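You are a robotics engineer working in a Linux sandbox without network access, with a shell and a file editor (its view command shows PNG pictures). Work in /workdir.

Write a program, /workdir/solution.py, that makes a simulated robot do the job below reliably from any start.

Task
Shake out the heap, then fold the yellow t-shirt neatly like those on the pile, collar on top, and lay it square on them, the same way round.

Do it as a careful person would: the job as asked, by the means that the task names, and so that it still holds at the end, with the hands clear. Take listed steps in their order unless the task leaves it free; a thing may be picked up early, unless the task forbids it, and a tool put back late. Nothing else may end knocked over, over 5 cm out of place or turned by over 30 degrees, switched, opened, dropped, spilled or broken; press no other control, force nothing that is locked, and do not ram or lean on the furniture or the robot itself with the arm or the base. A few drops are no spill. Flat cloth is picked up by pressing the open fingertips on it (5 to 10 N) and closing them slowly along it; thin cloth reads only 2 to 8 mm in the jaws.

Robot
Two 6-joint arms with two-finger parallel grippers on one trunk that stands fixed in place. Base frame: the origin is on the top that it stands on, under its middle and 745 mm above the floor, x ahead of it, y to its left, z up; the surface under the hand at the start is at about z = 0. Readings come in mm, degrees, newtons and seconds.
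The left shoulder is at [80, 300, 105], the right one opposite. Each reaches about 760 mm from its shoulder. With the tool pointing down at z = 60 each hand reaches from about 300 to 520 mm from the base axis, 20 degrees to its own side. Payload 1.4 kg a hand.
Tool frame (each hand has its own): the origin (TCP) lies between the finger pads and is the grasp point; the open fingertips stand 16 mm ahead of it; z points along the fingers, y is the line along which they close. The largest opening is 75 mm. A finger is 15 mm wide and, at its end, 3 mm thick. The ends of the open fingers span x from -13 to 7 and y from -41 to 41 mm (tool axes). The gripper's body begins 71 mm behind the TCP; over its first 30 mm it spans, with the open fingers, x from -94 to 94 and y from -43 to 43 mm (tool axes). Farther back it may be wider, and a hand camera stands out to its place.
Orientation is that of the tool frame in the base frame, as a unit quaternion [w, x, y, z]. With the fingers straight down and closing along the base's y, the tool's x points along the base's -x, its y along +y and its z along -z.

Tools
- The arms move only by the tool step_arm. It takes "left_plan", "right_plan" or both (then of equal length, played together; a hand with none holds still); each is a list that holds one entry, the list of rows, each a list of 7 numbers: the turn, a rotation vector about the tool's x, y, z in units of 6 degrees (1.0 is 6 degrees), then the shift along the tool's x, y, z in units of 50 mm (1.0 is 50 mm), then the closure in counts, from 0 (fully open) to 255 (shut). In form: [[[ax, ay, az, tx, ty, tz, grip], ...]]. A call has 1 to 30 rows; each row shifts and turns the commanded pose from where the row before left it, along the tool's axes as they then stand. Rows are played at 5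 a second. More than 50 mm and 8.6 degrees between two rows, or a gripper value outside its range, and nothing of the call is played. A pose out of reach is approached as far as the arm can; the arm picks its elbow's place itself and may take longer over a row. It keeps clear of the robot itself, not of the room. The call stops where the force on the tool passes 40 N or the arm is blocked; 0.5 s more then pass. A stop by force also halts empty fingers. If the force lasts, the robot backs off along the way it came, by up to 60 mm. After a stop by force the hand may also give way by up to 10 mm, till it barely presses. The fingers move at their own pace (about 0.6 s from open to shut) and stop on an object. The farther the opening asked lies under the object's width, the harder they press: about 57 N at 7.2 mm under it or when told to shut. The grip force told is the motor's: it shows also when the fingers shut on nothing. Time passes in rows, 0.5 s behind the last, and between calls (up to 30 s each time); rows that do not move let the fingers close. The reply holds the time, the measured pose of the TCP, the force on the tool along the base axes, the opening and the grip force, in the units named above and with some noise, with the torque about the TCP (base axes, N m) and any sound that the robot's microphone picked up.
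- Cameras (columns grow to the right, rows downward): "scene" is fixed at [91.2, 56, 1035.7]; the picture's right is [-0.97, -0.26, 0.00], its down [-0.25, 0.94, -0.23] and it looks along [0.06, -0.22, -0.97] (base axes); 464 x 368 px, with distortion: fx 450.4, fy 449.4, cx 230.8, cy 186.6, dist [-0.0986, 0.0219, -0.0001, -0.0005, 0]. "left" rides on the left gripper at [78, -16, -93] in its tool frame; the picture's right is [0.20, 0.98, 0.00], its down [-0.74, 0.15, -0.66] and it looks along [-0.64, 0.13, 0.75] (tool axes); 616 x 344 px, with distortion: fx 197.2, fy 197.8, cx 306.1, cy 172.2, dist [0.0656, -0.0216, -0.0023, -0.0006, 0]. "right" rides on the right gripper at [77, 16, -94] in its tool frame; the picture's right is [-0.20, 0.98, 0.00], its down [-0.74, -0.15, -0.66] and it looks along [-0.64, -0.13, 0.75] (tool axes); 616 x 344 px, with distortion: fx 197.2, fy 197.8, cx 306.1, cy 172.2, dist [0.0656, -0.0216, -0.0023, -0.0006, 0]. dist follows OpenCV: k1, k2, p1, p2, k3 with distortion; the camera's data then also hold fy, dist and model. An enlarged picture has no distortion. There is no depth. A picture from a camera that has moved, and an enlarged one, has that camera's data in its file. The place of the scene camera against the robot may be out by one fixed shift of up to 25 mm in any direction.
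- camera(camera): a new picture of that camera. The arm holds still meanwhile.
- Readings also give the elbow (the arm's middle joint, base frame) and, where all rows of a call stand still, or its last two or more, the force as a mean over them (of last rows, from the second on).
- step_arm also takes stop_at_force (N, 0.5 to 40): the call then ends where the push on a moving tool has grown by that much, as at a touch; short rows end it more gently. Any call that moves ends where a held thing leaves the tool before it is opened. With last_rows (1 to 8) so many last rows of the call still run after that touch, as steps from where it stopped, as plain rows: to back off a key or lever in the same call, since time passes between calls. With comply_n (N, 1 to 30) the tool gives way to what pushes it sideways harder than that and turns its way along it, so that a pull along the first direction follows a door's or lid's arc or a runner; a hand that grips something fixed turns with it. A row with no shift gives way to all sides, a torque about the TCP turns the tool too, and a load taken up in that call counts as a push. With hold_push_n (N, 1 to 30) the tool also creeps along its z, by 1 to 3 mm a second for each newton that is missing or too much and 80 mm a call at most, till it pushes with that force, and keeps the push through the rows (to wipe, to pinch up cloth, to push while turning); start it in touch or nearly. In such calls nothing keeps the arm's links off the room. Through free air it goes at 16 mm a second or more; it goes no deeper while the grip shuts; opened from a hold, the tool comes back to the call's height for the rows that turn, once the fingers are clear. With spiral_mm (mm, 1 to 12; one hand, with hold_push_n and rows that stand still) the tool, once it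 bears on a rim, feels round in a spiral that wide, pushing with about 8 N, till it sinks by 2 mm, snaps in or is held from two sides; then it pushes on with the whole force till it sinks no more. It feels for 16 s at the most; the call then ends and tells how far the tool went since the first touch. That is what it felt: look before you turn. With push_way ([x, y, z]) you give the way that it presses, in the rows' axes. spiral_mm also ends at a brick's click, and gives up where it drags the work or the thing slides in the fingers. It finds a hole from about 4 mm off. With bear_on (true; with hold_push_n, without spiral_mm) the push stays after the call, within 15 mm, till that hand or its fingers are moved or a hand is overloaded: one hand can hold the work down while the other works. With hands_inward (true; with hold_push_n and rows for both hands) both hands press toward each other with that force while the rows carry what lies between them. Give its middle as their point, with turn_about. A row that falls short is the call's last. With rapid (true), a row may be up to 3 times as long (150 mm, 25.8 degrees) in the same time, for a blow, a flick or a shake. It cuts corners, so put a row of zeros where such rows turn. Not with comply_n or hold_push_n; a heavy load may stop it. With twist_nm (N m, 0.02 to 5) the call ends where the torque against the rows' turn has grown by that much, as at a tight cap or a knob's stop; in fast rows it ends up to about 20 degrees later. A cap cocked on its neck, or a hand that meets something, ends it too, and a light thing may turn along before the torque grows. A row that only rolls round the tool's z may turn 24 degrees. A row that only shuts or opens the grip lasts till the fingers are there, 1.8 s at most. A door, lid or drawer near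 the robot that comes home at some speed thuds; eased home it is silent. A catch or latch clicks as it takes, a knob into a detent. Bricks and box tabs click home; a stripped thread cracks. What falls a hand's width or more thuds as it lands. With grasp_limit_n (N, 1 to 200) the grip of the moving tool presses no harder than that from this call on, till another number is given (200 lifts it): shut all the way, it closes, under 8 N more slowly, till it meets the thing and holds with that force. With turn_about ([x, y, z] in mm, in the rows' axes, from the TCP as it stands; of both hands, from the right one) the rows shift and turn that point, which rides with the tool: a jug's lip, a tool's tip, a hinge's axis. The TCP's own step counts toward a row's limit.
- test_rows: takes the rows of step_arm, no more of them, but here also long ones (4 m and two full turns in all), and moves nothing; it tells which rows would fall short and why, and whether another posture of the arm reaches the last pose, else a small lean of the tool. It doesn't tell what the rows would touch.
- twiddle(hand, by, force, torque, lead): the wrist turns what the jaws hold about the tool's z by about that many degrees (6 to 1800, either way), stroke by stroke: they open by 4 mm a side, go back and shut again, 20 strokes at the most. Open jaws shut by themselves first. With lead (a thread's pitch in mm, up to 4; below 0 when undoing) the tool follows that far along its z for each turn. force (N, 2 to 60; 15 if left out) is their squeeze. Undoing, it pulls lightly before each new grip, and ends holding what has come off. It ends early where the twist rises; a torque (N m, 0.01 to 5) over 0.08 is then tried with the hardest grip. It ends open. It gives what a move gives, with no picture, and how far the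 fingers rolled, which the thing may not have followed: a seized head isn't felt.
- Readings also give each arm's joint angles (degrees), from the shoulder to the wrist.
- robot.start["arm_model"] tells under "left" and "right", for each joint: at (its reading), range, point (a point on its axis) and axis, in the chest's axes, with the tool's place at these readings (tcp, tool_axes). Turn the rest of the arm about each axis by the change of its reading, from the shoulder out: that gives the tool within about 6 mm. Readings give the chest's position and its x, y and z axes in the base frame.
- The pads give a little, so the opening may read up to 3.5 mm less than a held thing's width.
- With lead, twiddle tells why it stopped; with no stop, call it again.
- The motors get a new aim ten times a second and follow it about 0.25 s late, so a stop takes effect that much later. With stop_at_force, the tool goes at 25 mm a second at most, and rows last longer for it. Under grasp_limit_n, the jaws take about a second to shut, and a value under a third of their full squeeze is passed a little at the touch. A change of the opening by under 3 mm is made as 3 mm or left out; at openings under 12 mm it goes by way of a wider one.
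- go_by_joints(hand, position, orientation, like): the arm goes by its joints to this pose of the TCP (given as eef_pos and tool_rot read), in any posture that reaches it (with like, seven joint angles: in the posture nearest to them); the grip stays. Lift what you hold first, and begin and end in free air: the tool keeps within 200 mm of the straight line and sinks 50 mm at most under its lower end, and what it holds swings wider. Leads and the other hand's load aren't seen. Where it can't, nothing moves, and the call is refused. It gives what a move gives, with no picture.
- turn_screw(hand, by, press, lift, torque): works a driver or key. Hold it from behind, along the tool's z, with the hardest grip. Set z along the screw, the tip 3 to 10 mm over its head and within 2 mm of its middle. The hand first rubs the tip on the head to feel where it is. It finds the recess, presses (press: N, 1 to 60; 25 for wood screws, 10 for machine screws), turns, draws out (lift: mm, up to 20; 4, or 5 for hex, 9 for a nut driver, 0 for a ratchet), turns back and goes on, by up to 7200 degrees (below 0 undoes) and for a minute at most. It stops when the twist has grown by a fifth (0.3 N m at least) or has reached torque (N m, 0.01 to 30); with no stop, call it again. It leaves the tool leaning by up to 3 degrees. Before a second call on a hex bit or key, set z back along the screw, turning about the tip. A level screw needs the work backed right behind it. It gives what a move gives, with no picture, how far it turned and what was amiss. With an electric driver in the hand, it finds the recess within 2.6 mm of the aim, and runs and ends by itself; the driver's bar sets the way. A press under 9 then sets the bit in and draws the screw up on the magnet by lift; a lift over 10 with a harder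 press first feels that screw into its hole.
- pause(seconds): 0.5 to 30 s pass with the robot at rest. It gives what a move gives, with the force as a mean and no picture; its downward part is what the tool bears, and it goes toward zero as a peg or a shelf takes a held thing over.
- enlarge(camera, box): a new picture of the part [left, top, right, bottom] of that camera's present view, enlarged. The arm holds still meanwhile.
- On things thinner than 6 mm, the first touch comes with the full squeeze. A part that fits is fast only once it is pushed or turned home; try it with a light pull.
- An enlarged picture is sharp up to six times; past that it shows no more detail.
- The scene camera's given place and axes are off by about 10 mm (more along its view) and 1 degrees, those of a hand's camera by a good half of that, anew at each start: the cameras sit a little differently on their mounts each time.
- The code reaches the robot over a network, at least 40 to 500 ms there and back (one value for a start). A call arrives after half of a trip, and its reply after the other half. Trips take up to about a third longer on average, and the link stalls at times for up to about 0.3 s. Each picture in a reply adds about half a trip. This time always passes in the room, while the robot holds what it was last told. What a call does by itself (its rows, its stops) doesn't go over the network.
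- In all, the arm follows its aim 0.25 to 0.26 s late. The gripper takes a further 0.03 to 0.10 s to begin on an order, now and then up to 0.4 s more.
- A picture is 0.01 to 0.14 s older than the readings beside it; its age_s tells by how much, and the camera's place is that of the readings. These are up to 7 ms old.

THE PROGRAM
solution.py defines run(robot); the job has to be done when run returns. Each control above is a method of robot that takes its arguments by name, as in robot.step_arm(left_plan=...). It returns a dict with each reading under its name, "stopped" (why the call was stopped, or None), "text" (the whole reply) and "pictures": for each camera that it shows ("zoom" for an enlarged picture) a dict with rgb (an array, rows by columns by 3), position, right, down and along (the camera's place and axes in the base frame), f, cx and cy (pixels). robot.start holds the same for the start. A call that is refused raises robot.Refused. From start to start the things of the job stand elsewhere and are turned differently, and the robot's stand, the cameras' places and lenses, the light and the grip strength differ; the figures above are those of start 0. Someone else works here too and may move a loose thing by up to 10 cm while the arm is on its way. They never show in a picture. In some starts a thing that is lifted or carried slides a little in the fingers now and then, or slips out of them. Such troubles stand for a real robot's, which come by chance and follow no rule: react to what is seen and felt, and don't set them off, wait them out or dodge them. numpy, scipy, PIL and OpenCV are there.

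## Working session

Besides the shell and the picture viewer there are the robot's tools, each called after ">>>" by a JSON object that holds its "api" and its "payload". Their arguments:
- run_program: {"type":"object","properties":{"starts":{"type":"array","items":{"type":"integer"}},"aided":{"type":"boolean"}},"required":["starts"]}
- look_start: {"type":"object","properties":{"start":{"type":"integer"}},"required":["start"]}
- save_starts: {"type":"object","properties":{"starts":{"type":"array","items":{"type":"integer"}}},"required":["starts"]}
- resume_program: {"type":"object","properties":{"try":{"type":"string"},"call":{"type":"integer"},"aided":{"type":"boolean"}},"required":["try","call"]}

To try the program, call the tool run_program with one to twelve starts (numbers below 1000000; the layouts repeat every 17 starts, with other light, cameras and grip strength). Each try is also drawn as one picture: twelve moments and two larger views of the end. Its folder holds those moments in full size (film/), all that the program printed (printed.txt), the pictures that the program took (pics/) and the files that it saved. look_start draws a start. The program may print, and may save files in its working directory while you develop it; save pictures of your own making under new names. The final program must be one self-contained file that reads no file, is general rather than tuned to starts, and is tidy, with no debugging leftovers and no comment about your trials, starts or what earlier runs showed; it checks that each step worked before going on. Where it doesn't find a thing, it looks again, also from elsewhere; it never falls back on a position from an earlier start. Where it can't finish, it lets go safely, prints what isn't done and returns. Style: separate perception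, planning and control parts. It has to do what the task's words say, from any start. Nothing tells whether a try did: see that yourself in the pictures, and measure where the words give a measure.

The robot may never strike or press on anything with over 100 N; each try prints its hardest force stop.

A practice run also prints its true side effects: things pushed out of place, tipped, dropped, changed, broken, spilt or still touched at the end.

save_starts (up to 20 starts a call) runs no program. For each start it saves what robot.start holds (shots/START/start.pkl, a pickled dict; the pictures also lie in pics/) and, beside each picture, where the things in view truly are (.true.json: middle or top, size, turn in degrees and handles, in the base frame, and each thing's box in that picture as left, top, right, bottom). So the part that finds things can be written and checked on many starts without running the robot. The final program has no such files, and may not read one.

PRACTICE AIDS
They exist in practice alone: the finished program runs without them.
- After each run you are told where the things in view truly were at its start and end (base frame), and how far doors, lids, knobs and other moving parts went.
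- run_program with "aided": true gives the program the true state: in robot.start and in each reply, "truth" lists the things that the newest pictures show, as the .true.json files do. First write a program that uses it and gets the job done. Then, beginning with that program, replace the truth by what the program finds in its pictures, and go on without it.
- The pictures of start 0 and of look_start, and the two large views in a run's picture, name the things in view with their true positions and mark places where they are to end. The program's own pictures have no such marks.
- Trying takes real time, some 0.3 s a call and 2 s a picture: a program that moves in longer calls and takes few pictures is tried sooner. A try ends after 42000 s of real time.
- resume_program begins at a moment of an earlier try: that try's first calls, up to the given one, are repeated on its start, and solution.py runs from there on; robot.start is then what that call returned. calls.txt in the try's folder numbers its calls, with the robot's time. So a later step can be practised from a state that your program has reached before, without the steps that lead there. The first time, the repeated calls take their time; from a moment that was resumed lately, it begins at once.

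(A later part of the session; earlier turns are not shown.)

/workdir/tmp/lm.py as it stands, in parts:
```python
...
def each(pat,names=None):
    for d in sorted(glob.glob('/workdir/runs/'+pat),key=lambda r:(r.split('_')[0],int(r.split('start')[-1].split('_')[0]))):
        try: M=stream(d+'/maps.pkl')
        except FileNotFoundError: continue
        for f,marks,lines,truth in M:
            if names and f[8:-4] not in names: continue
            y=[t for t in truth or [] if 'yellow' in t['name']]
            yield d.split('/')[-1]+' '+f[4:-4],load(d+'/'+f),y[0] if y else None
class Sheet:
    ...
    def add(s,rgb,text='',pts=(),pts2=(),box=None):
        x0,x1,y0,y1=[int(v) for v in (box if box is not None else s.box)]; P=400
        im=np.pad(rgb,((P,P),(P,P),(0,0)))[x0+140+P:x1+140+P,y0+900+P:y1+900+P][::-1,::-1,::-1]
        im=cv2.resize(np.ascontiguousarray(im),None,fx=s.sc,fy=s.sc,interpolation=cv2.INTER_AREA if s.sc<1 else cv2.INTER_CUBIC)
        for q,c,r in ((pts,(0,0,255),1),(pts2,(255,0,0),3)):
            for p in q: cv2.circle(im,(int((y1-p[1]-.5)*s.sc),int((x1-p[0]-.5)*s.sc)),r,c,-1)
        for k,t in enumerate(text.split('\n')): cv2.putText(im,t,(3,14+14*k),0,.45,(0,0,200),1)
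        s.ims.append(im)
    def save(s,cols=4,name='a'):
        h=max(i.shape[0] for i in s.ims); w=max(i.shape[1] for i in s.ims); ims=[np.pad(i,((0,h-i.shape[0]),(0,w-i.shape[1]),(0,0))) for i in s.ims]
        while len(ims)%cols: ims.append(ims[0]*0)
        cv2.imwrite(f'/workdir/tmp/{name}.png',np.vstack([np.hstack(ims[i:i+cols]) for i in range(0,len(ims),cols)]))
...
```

View /workdir/tmp/b.png

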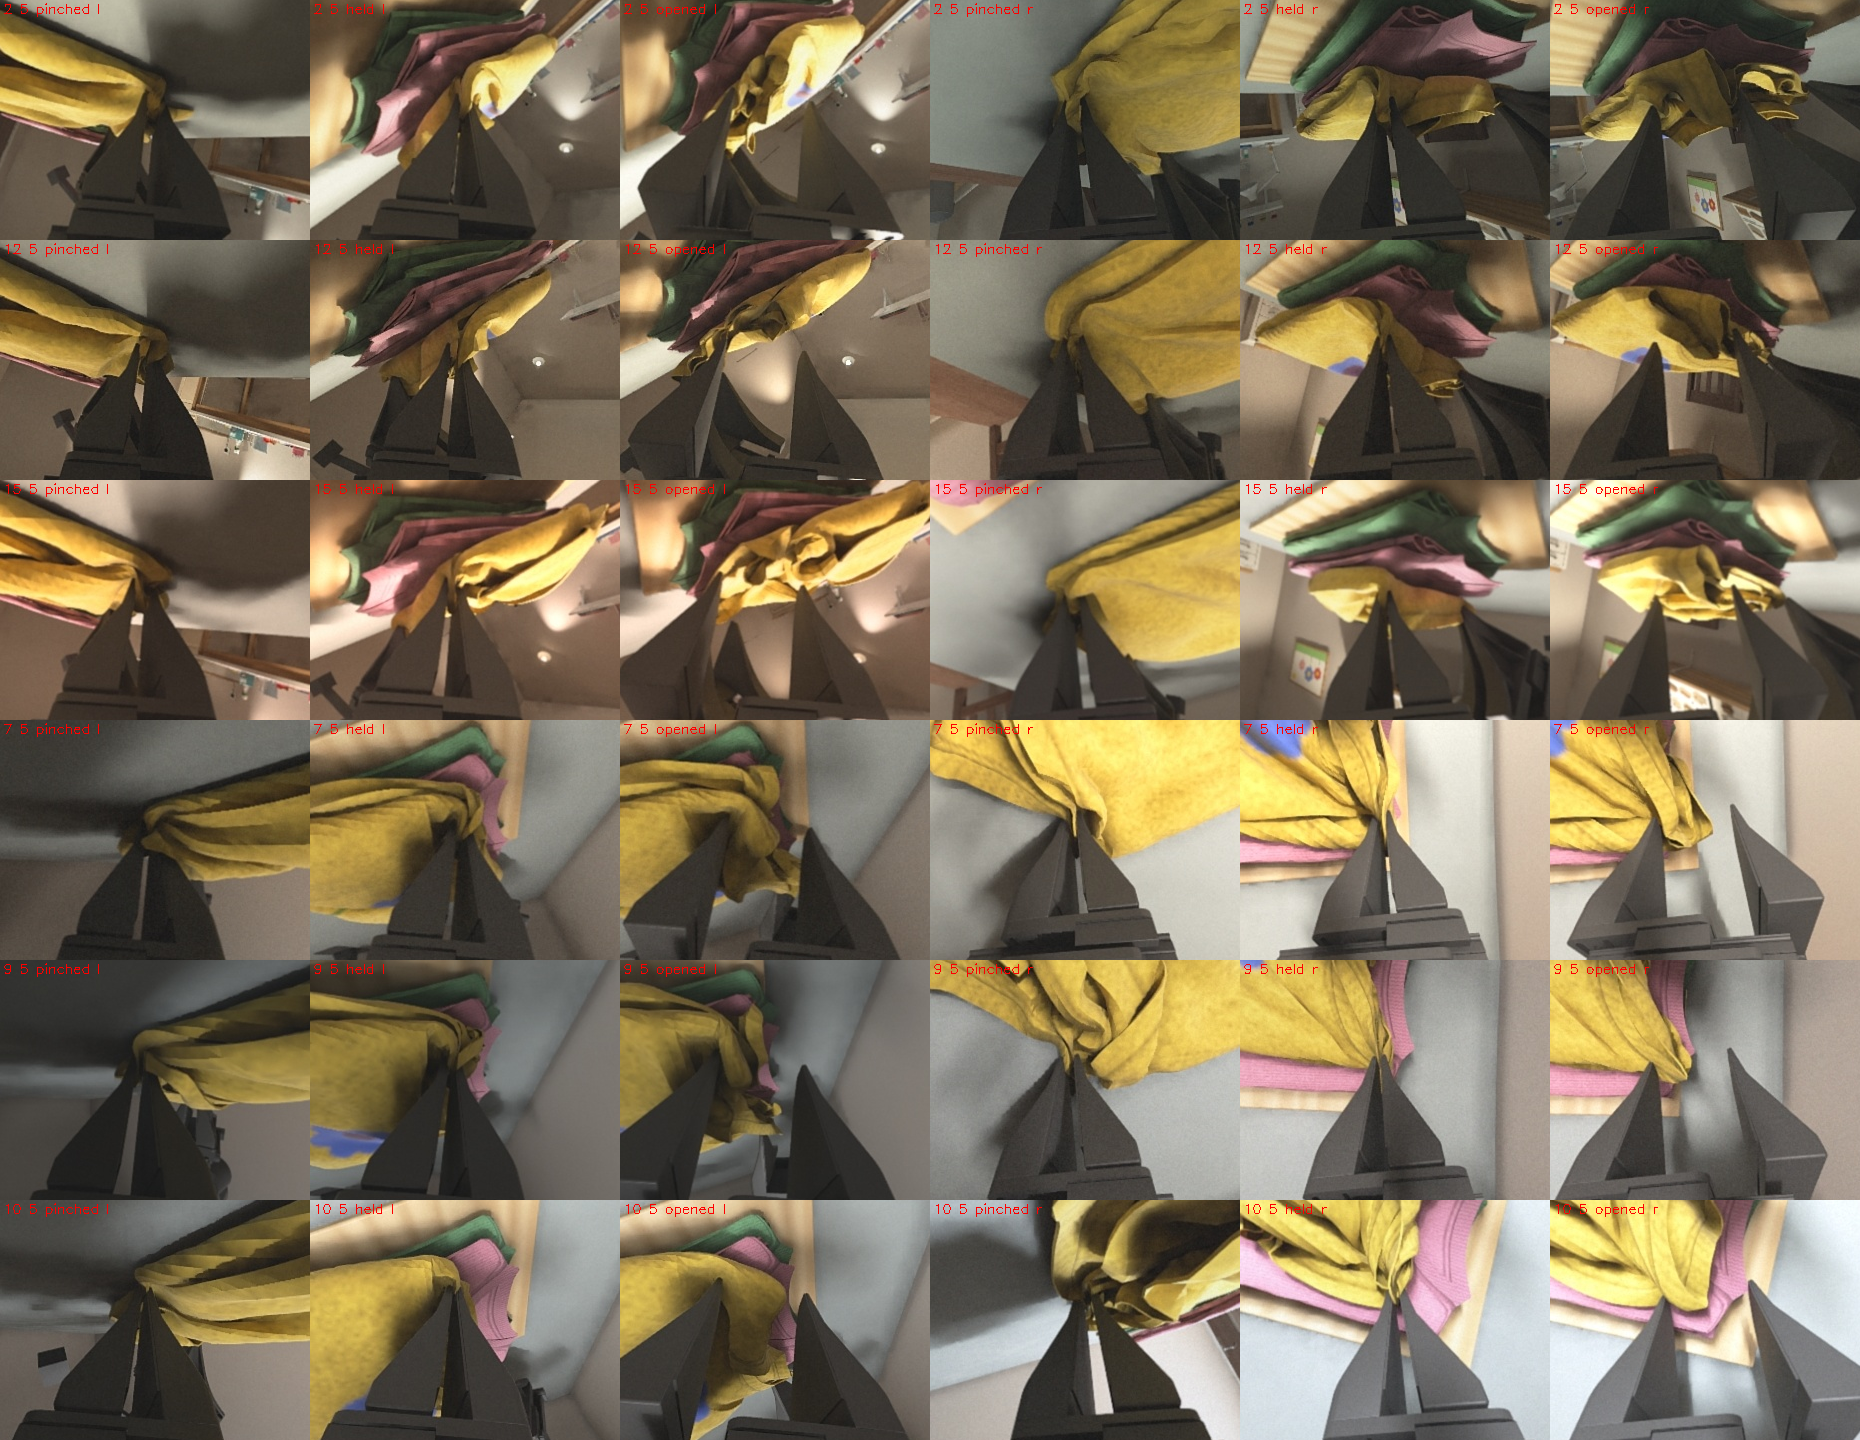

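View /workdir/tmp/a.png

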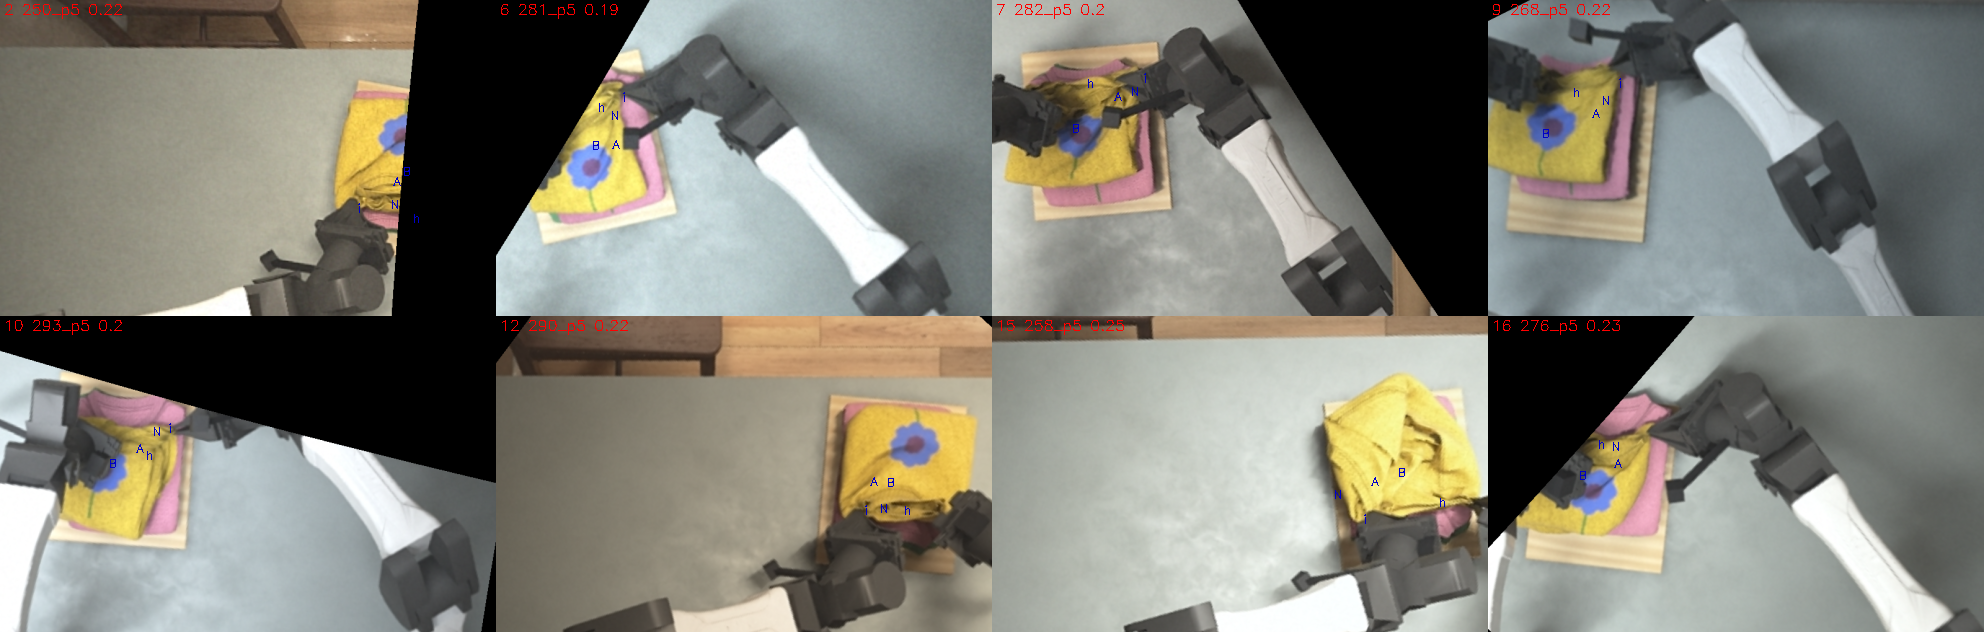

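```bash
cd /workdir; ls runs/017_*/map* runs/018_*/map* | grep -E "half|laid|pile|top|end" | sed 's/runs\///' | tr '\n' ' '; python tmp/maps.py 017,018 half,laid,stack 6 0.5 130 640 -420 340; for s in 2 12 15; do grep -A6 "pinched right Scoop 57" runs/022_start$s/log.txt | grep step_arm | cut -c1-230; done
```

```text
017_start2/map_101_half.png 017_start2/map_113_pile.png 017_start2/map_123_laid.png 017_start3/map_104_half.png 017_start3/map_117_pile.png 017_start3/map_128_laid.png 017_start4/map_105_half.png 017_start4/map_118_pile.png 017_start4/map_129_laid.png 017_start6/map_110_half.png 017_start6/map_122_pile.png 017_start9/map_113_half.png 017_start9/map_126_pile.png 018_start12/map_118_half.png 018_start12/map_131_pile.png 018_start12/map_142_laid.png 018_start13/map_110_half.png 018_start13/map_124_pile.png 018_start13/map_135_laid.png 018_start16/map_112_half.png 018_start16/map_124_pile.png 018_start16/map_137_laid.png 246 step_arm real=3508 t=346.8 left_plan=24 right_plan=24 rapid=True | l [350.7, -183.3, 107.8] F=[1, -5, 0] gap=4.6 | r [339.5, -336.6, 118.3] F=[2, 0, 1] gap=6.2
247 step_arm real=3556 t=347.9 left_plan=2 right_plan=2 | l [300.2, -180.0, 73.4] F=[1, -3, 1] gap=4.6 | r [291.7, -332.9, 86.3] F=[2, 0, 2] gap=6.4
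286 step_arm real=4992 t=444.2 left_plan=24 right_plan=24 rapid=True | l [350.5, -183.1, 121.9] F=[0, -1, 0] gap=7.0 | r [348.3, -323.2, 125.7] F=[2, 0, 1] gap=4.2
287 step_arm real=5074 t=445.5 left_plan=2 right_plan=2 | l [299.1, -183.0, 88.3] F=[1, 0, 1] gap=7.0 | r [298.7, -320.4, 91.4] F=[1, 0, 3] gap=4.2
254 step_arm real=4539 t=373.2 left_plan=24 right_plan=24 rapid=True | l [333.9, -204.5, 111.5] F=[1, -4, 0] gap=5.5 | r [364.4, -352.2, 119.3] F=[1, 0, 1] gap=4.7
255 step_arm real=4597 t=374.5 left_plan=2 right_plan=2 | l [286.4, -211.2, 81.3] F=[1, 0, 2] gap=5.5 | r [317.2, -358.8, 84.2] F=[2, -1, 0] gap=4.7
```

View /workdir/tmp/a.png

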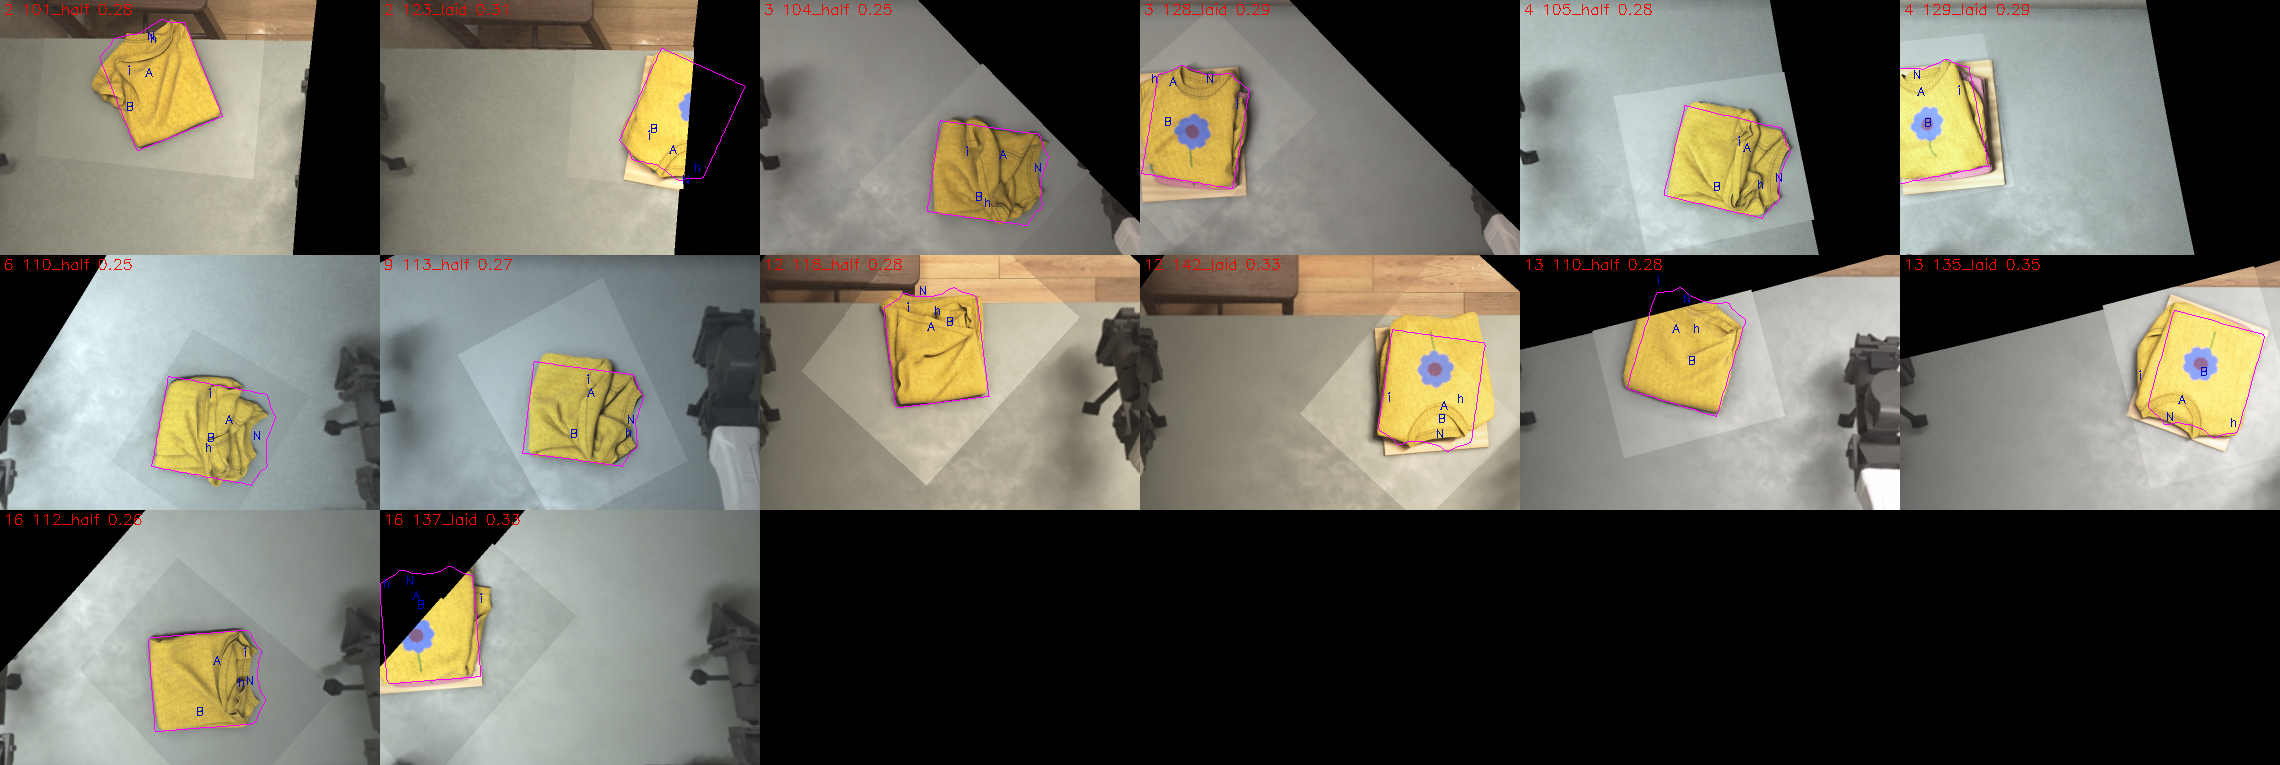

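```bash
cd /workdir; cd tmp; python - <<'EOF'
from lm import *
for pat,nm in (('017_*','laid'),('018_*','laid'),('021_*','laid'),('022_*','top')):
    last={}
    for n,t,y in each(pat,[nm]): last[n.split()[0]]=y
    for n,y in last.items(): print(n,{k:v for k,v in y.items() if k not in ('own_corners','name','neck','box','centre')})
EOF
cd ..; awk '/^[0-9]/{r=$3;t=$4} /^# (located|pile |goal|margins|back|survey|span|opened|take)/{print r,t,$2,($2=="located"?$3:"")}' runs/022_start15/log.txt | tr '\n' ';'
```

```text
017_start2 {'corners': [[526.0, -209.0, 64.0], [339.0, -146.0, 52.0], [265.0, -322.0, 61.0], [487.0, -371.0, 64.0]], 'top_z': 91.0, 'lies_open': 0.31}
017_start3 {'corners': [[287.0, 305.0, 65.0], [268.0, 152.0, 56.0], [496.0, 159.0, 53.0], [458.0, 352.0, 31.0]], 'top_z': 88.0, 'lies_open': 0.29}
017_start4 {'corners': [[270.0, 338.0, 67.0], [303.0, 166.0, 56.0], [507.0, 240.0, 50.0], [443.0, 398.0, 31.0]], 'top_z': 91.0, 'lies_open': 0.29}
018_start12 {'corners': [[526.0, -326.0, 72.0], [508.0, -164.0, 69.0], [292.0, -141.0, 42.0], [325.0, -372.0, 50.0]], 'top_z': 86.0, 'lies_open': 0.33}
018_start13 {'corners': [[550.0, -202.0, 60.0], [354.0, -128.0, 46.0], [289.0, -326.0, 50.0], [473.0, -380.0, 61.0]], 'top_z': 81.0, 'lies_open': 0.35}
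018_start16 {'corners': [[290.0, 329.0, 69.0], [304.0, 158.0, 58.0], [471.0, 116.0, 8.0], [488.0, 355.0, 50.0]], 'top_z': 90.0, 'lies_open': 0.33}
021_start0 {'corners': [[495.0, -364.0, 53.0], [485.0, -179.0, 55.0], [315.0, -187.0, 72.0], [300.0, -362.0, 51.0]], 'top_z': 90.0, 'lies_open': 0.25}
021_start1 {'corners': [[512.0, -188.0, 67.0], [310.0, -163.0, 52.0], [303.0, -313.0, 53.0], [493.0, -344.0, 79.0]], 'top_z': 96.0, 'lies_open': 0.27}
021_start5 {'corners': [[473.0, -172.0, 62.0], [271.0, -173.0, 56.0], [269.0, -345.0, 60.0], [465.0, -359.0, 62.0]], 'top_z': 87.0, 'lies_open': 0.28}
021_start6 {'corners': [[194.0, 126.0, 3.0], [284.0, -9.0, 12.0], [521.0, 123.0, 75.0], [441.0, 244.0, 58.0]], 'top_z': 96.0, 'lies_open': 0.33}
021_start12 {'corners': [[523.0, -279.0, 61.0], [300.0, -228.0, 46.0], [287.0, -393.0, 57.0], [425.0, -461.0, 60.0]], 'top_z': 108.0, 'lies_open': 0.28}
022_start2 {'corners': [[465.0, -198.0, 65.0], [291.0, -156.0, 63.0], [243.0, -331.0, 54.0], [440.0, -372.0, 68.0]], 'top_z': 91.0, 'lies_open': 0.26}
022_start6 {'corners': [[308.0, 298.0, 62.0], [330.0, 126.0, 62.0], [511.0, 174.0, 52.0], [476.0, 294.0, 55.0]], 'top_z': 99.0, 'lies_open': 0.21}
022_start7 {'corners': [[373.0, 119.0, 63.0], [564.0, 138.0, 48.0], [552.0, 282.0, 55.0], [367.0, 317.0, 54.0]], 'top_z': 91.0, 'lies_open': 0.25}
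022_start9 {'corners': [[341.0, 166.0, 56.0], [538.0, 164.0, 71.0], [534.0, 302.0, 80.0], [361.0, 358.0, 50.0]], 'top_z': 91.0, 'lies_open': 0.24}
022_start10 {'corners': [[300.0, 142.0, 82.0], [515.0, 120.0, 59.0], [523.0, 234.0, 59.0], [351.0, 292.0, 46.0]], 'top_z': 104.0, 'lies_open': 0.25}
022_start12 {'corners': [[476.0, -185.0, 73.0], [309.0, -148.0, 63.0], [258.0, -314.0, 48.0], [465.0, -359.0, 61.0]], 'top_z': 89.0, 'lies_open': 0.26}
022_start15 {'corners': [[514.0, -266.0, 56.0], [458.0, -146.0, 48.0], [272.0, -190.0, 59.0], [280.0, -378.0, 51.0]], 'top_z': 103.0, 'lies_open': 0.3}
022_start16 {'corners': [[321.0, 162.0, 62.0], [482.0, 116.0, 56.0], [486.0, 284.0, 46.0], [316.0, 387.0, 5.0]], 'top_z': 97.0, 'lies_open': 0.27}
real=17 t=None pile ;real=145 t=None take ;real=1235 t=90.5 span ;real=1408 t=97.1 opened ;real=1457 t=None located cuff;real=1564 t=152.4 survey ;real=1573 t=None located cuff;real=1582 t=None take ;real=1718 t=168.9 span ;real=1844 t=176.5 opened ;real=1902 t=None located hem;real=2004 t=225.2 survey ;real=2014 t=None located hem;real=2026 t=None take ;real=2272 t=246.9 opened ;real=2338 t=None located side;real=2349 t=None take ;real=2732 t=276.5 opened ;real=2763 t=None located side;real=2769 t=None take ;real=2921 t=295.0 opened ;real=2943 t=None located tuck;real=2951 t=None take ;real=3448 t=324.9 opened ;real=3520 t=None located half;real=3529 t=None pile ;real=3529 t=None goal ;real=3596 t=None pile ;real=3608 t=None take ;real=4711 t=377.5 opened ;real=4747 t=None margins ;real=5468 t=None margins ;real=6032 t=None back ;
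```

```bash
cd /workdir/tmp; python - <<'EOF'
from lm import *
S=Sheet(1.25)
for pat in ('017_*','018_*'):
    for n,t,y in each(pat,['laid']):
        x,yy=y['centre'][:2]; S.add(t.rgb,n,[],[p[:2] for p in y['own_corners']],(x-160,x+160,yy-160,yy+160))
for pat in ('022_start2','022_start12'):
    n,t,y=list(each(pat,['top']))[-1]; x,yy=y['centre'][:2]; S.add(t.rgb,n,[],[p[:2] for p in y['own_corners']],(x-160,x+160,yy-160,yy+160))
S.save(4)
EOF
```

```text
(no output)
```

View /workdir/tmp/a.png

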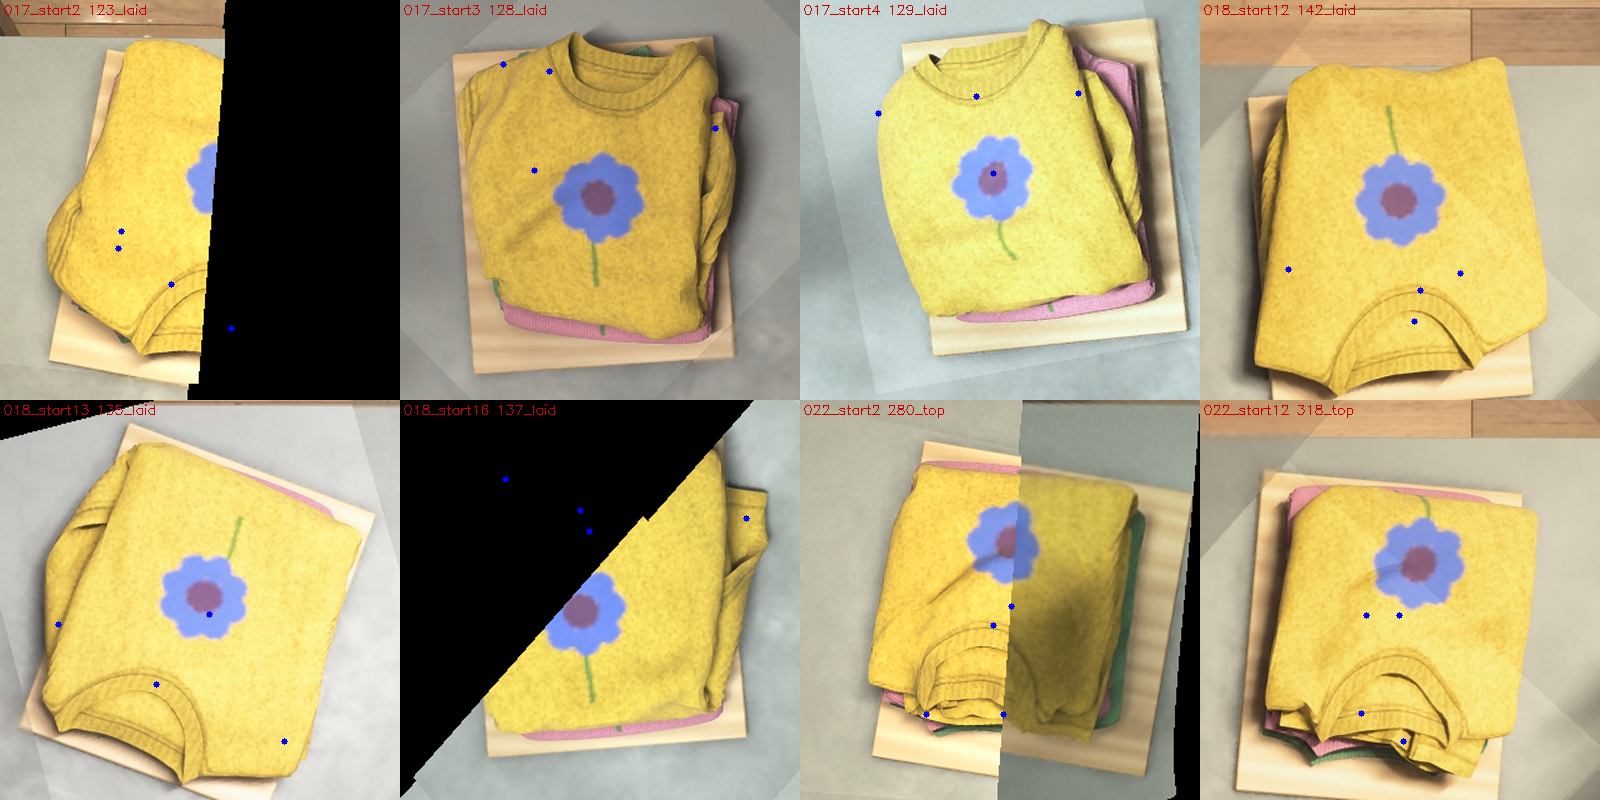

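```bash
cd /workdir; ls; ls src tmp tmp/old 2>/dev/null | head -150; wc -l src/*.py
```

```text
pics
runs
shots
solution.py
src
start0
tmp
src:
__pycache__
a_head.py
b_sight.py
c_reach.py
ctl0.py
d_calib.py
dev.py
e_arms.py
f_station.py
g_shirt.py
h_moves.py
i_plans.py
j_job.py
kin.py
x_ops.py

tmp:
__pycache__
a.png
b.png
body.pkl
brief.sh
build.py
built.py
c1.py
c10.py
c11.py
c12.py
c13.py
c14.py
c15.py
c16.py
c17.py
c18.py
c2.py
c3.pkl
c3.py
c4.py
c5.py
c6.py
c7.py
c8.py
c9.py
d1.py
d2.py
d3.py
d4.py
d5.py
d6.py
d7.py
d8.py
d9.py
dev_err.py
dry.sh
e1.py
e10.py
e11.py
e12.py
e13.py
e14.py
e14_1.pkl
e14_10.pkl
e14_11.pkl
e14_12.pkl
e14_13.pkl
e14_14.pkl
e14_15.pkl
e14_3.pkl
e14_7.pkl
e14_8.pkl
e14_9.pkl
e15.py
e16.py
e17.py
e18.py
e19.py
e2.py
e20.py
e21.py
e22.py
e23.py
e24.py
e3.py
e4.py
e5.py
e6.py
e7.py
e8.py
e9.py
ed.py
err.txt
f1.py
f2.py
f3.py
f_start0
f_start1
f_start10
f_start11
f_start12
f_start13
f_start14
f_start15
f_start16
f_start2
f_start20
f_start21
f_start22
f_start23
f_start24
f_start26
f_start27
f_start3
f_start31
f_start33
f_start4
f_start5
f_start6
f_start7
f_start8
f_start9
fake.py
g.py
gaps.py
geo.py
h2.py
hm.py
k.py
last.py
lm.py
m.py
maps.py
mont.py
o1.txt
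o2.txt
old
p1.py
pin.py
pr.py
sol013.py
sol019.py
sol020.py
sol021.py
src017
src018
src019
src020
src021
src022
sum.sh
    60 src/a_head.py
   171 src/b_sight.py
   328 src/c_reach.py
    41 src/ctl0.py
   157 src/d_calib.py
    81 src/dev.py
   111 src/e_arms.py
   187 src/f_station.py
   107 src/g_shirt.py
   178 src/h_moves.py
   428 src/i_plans.py
   242 src/j_job.py
    30 src/kin.py
    38 src/x_ops.py
  2159 total
```

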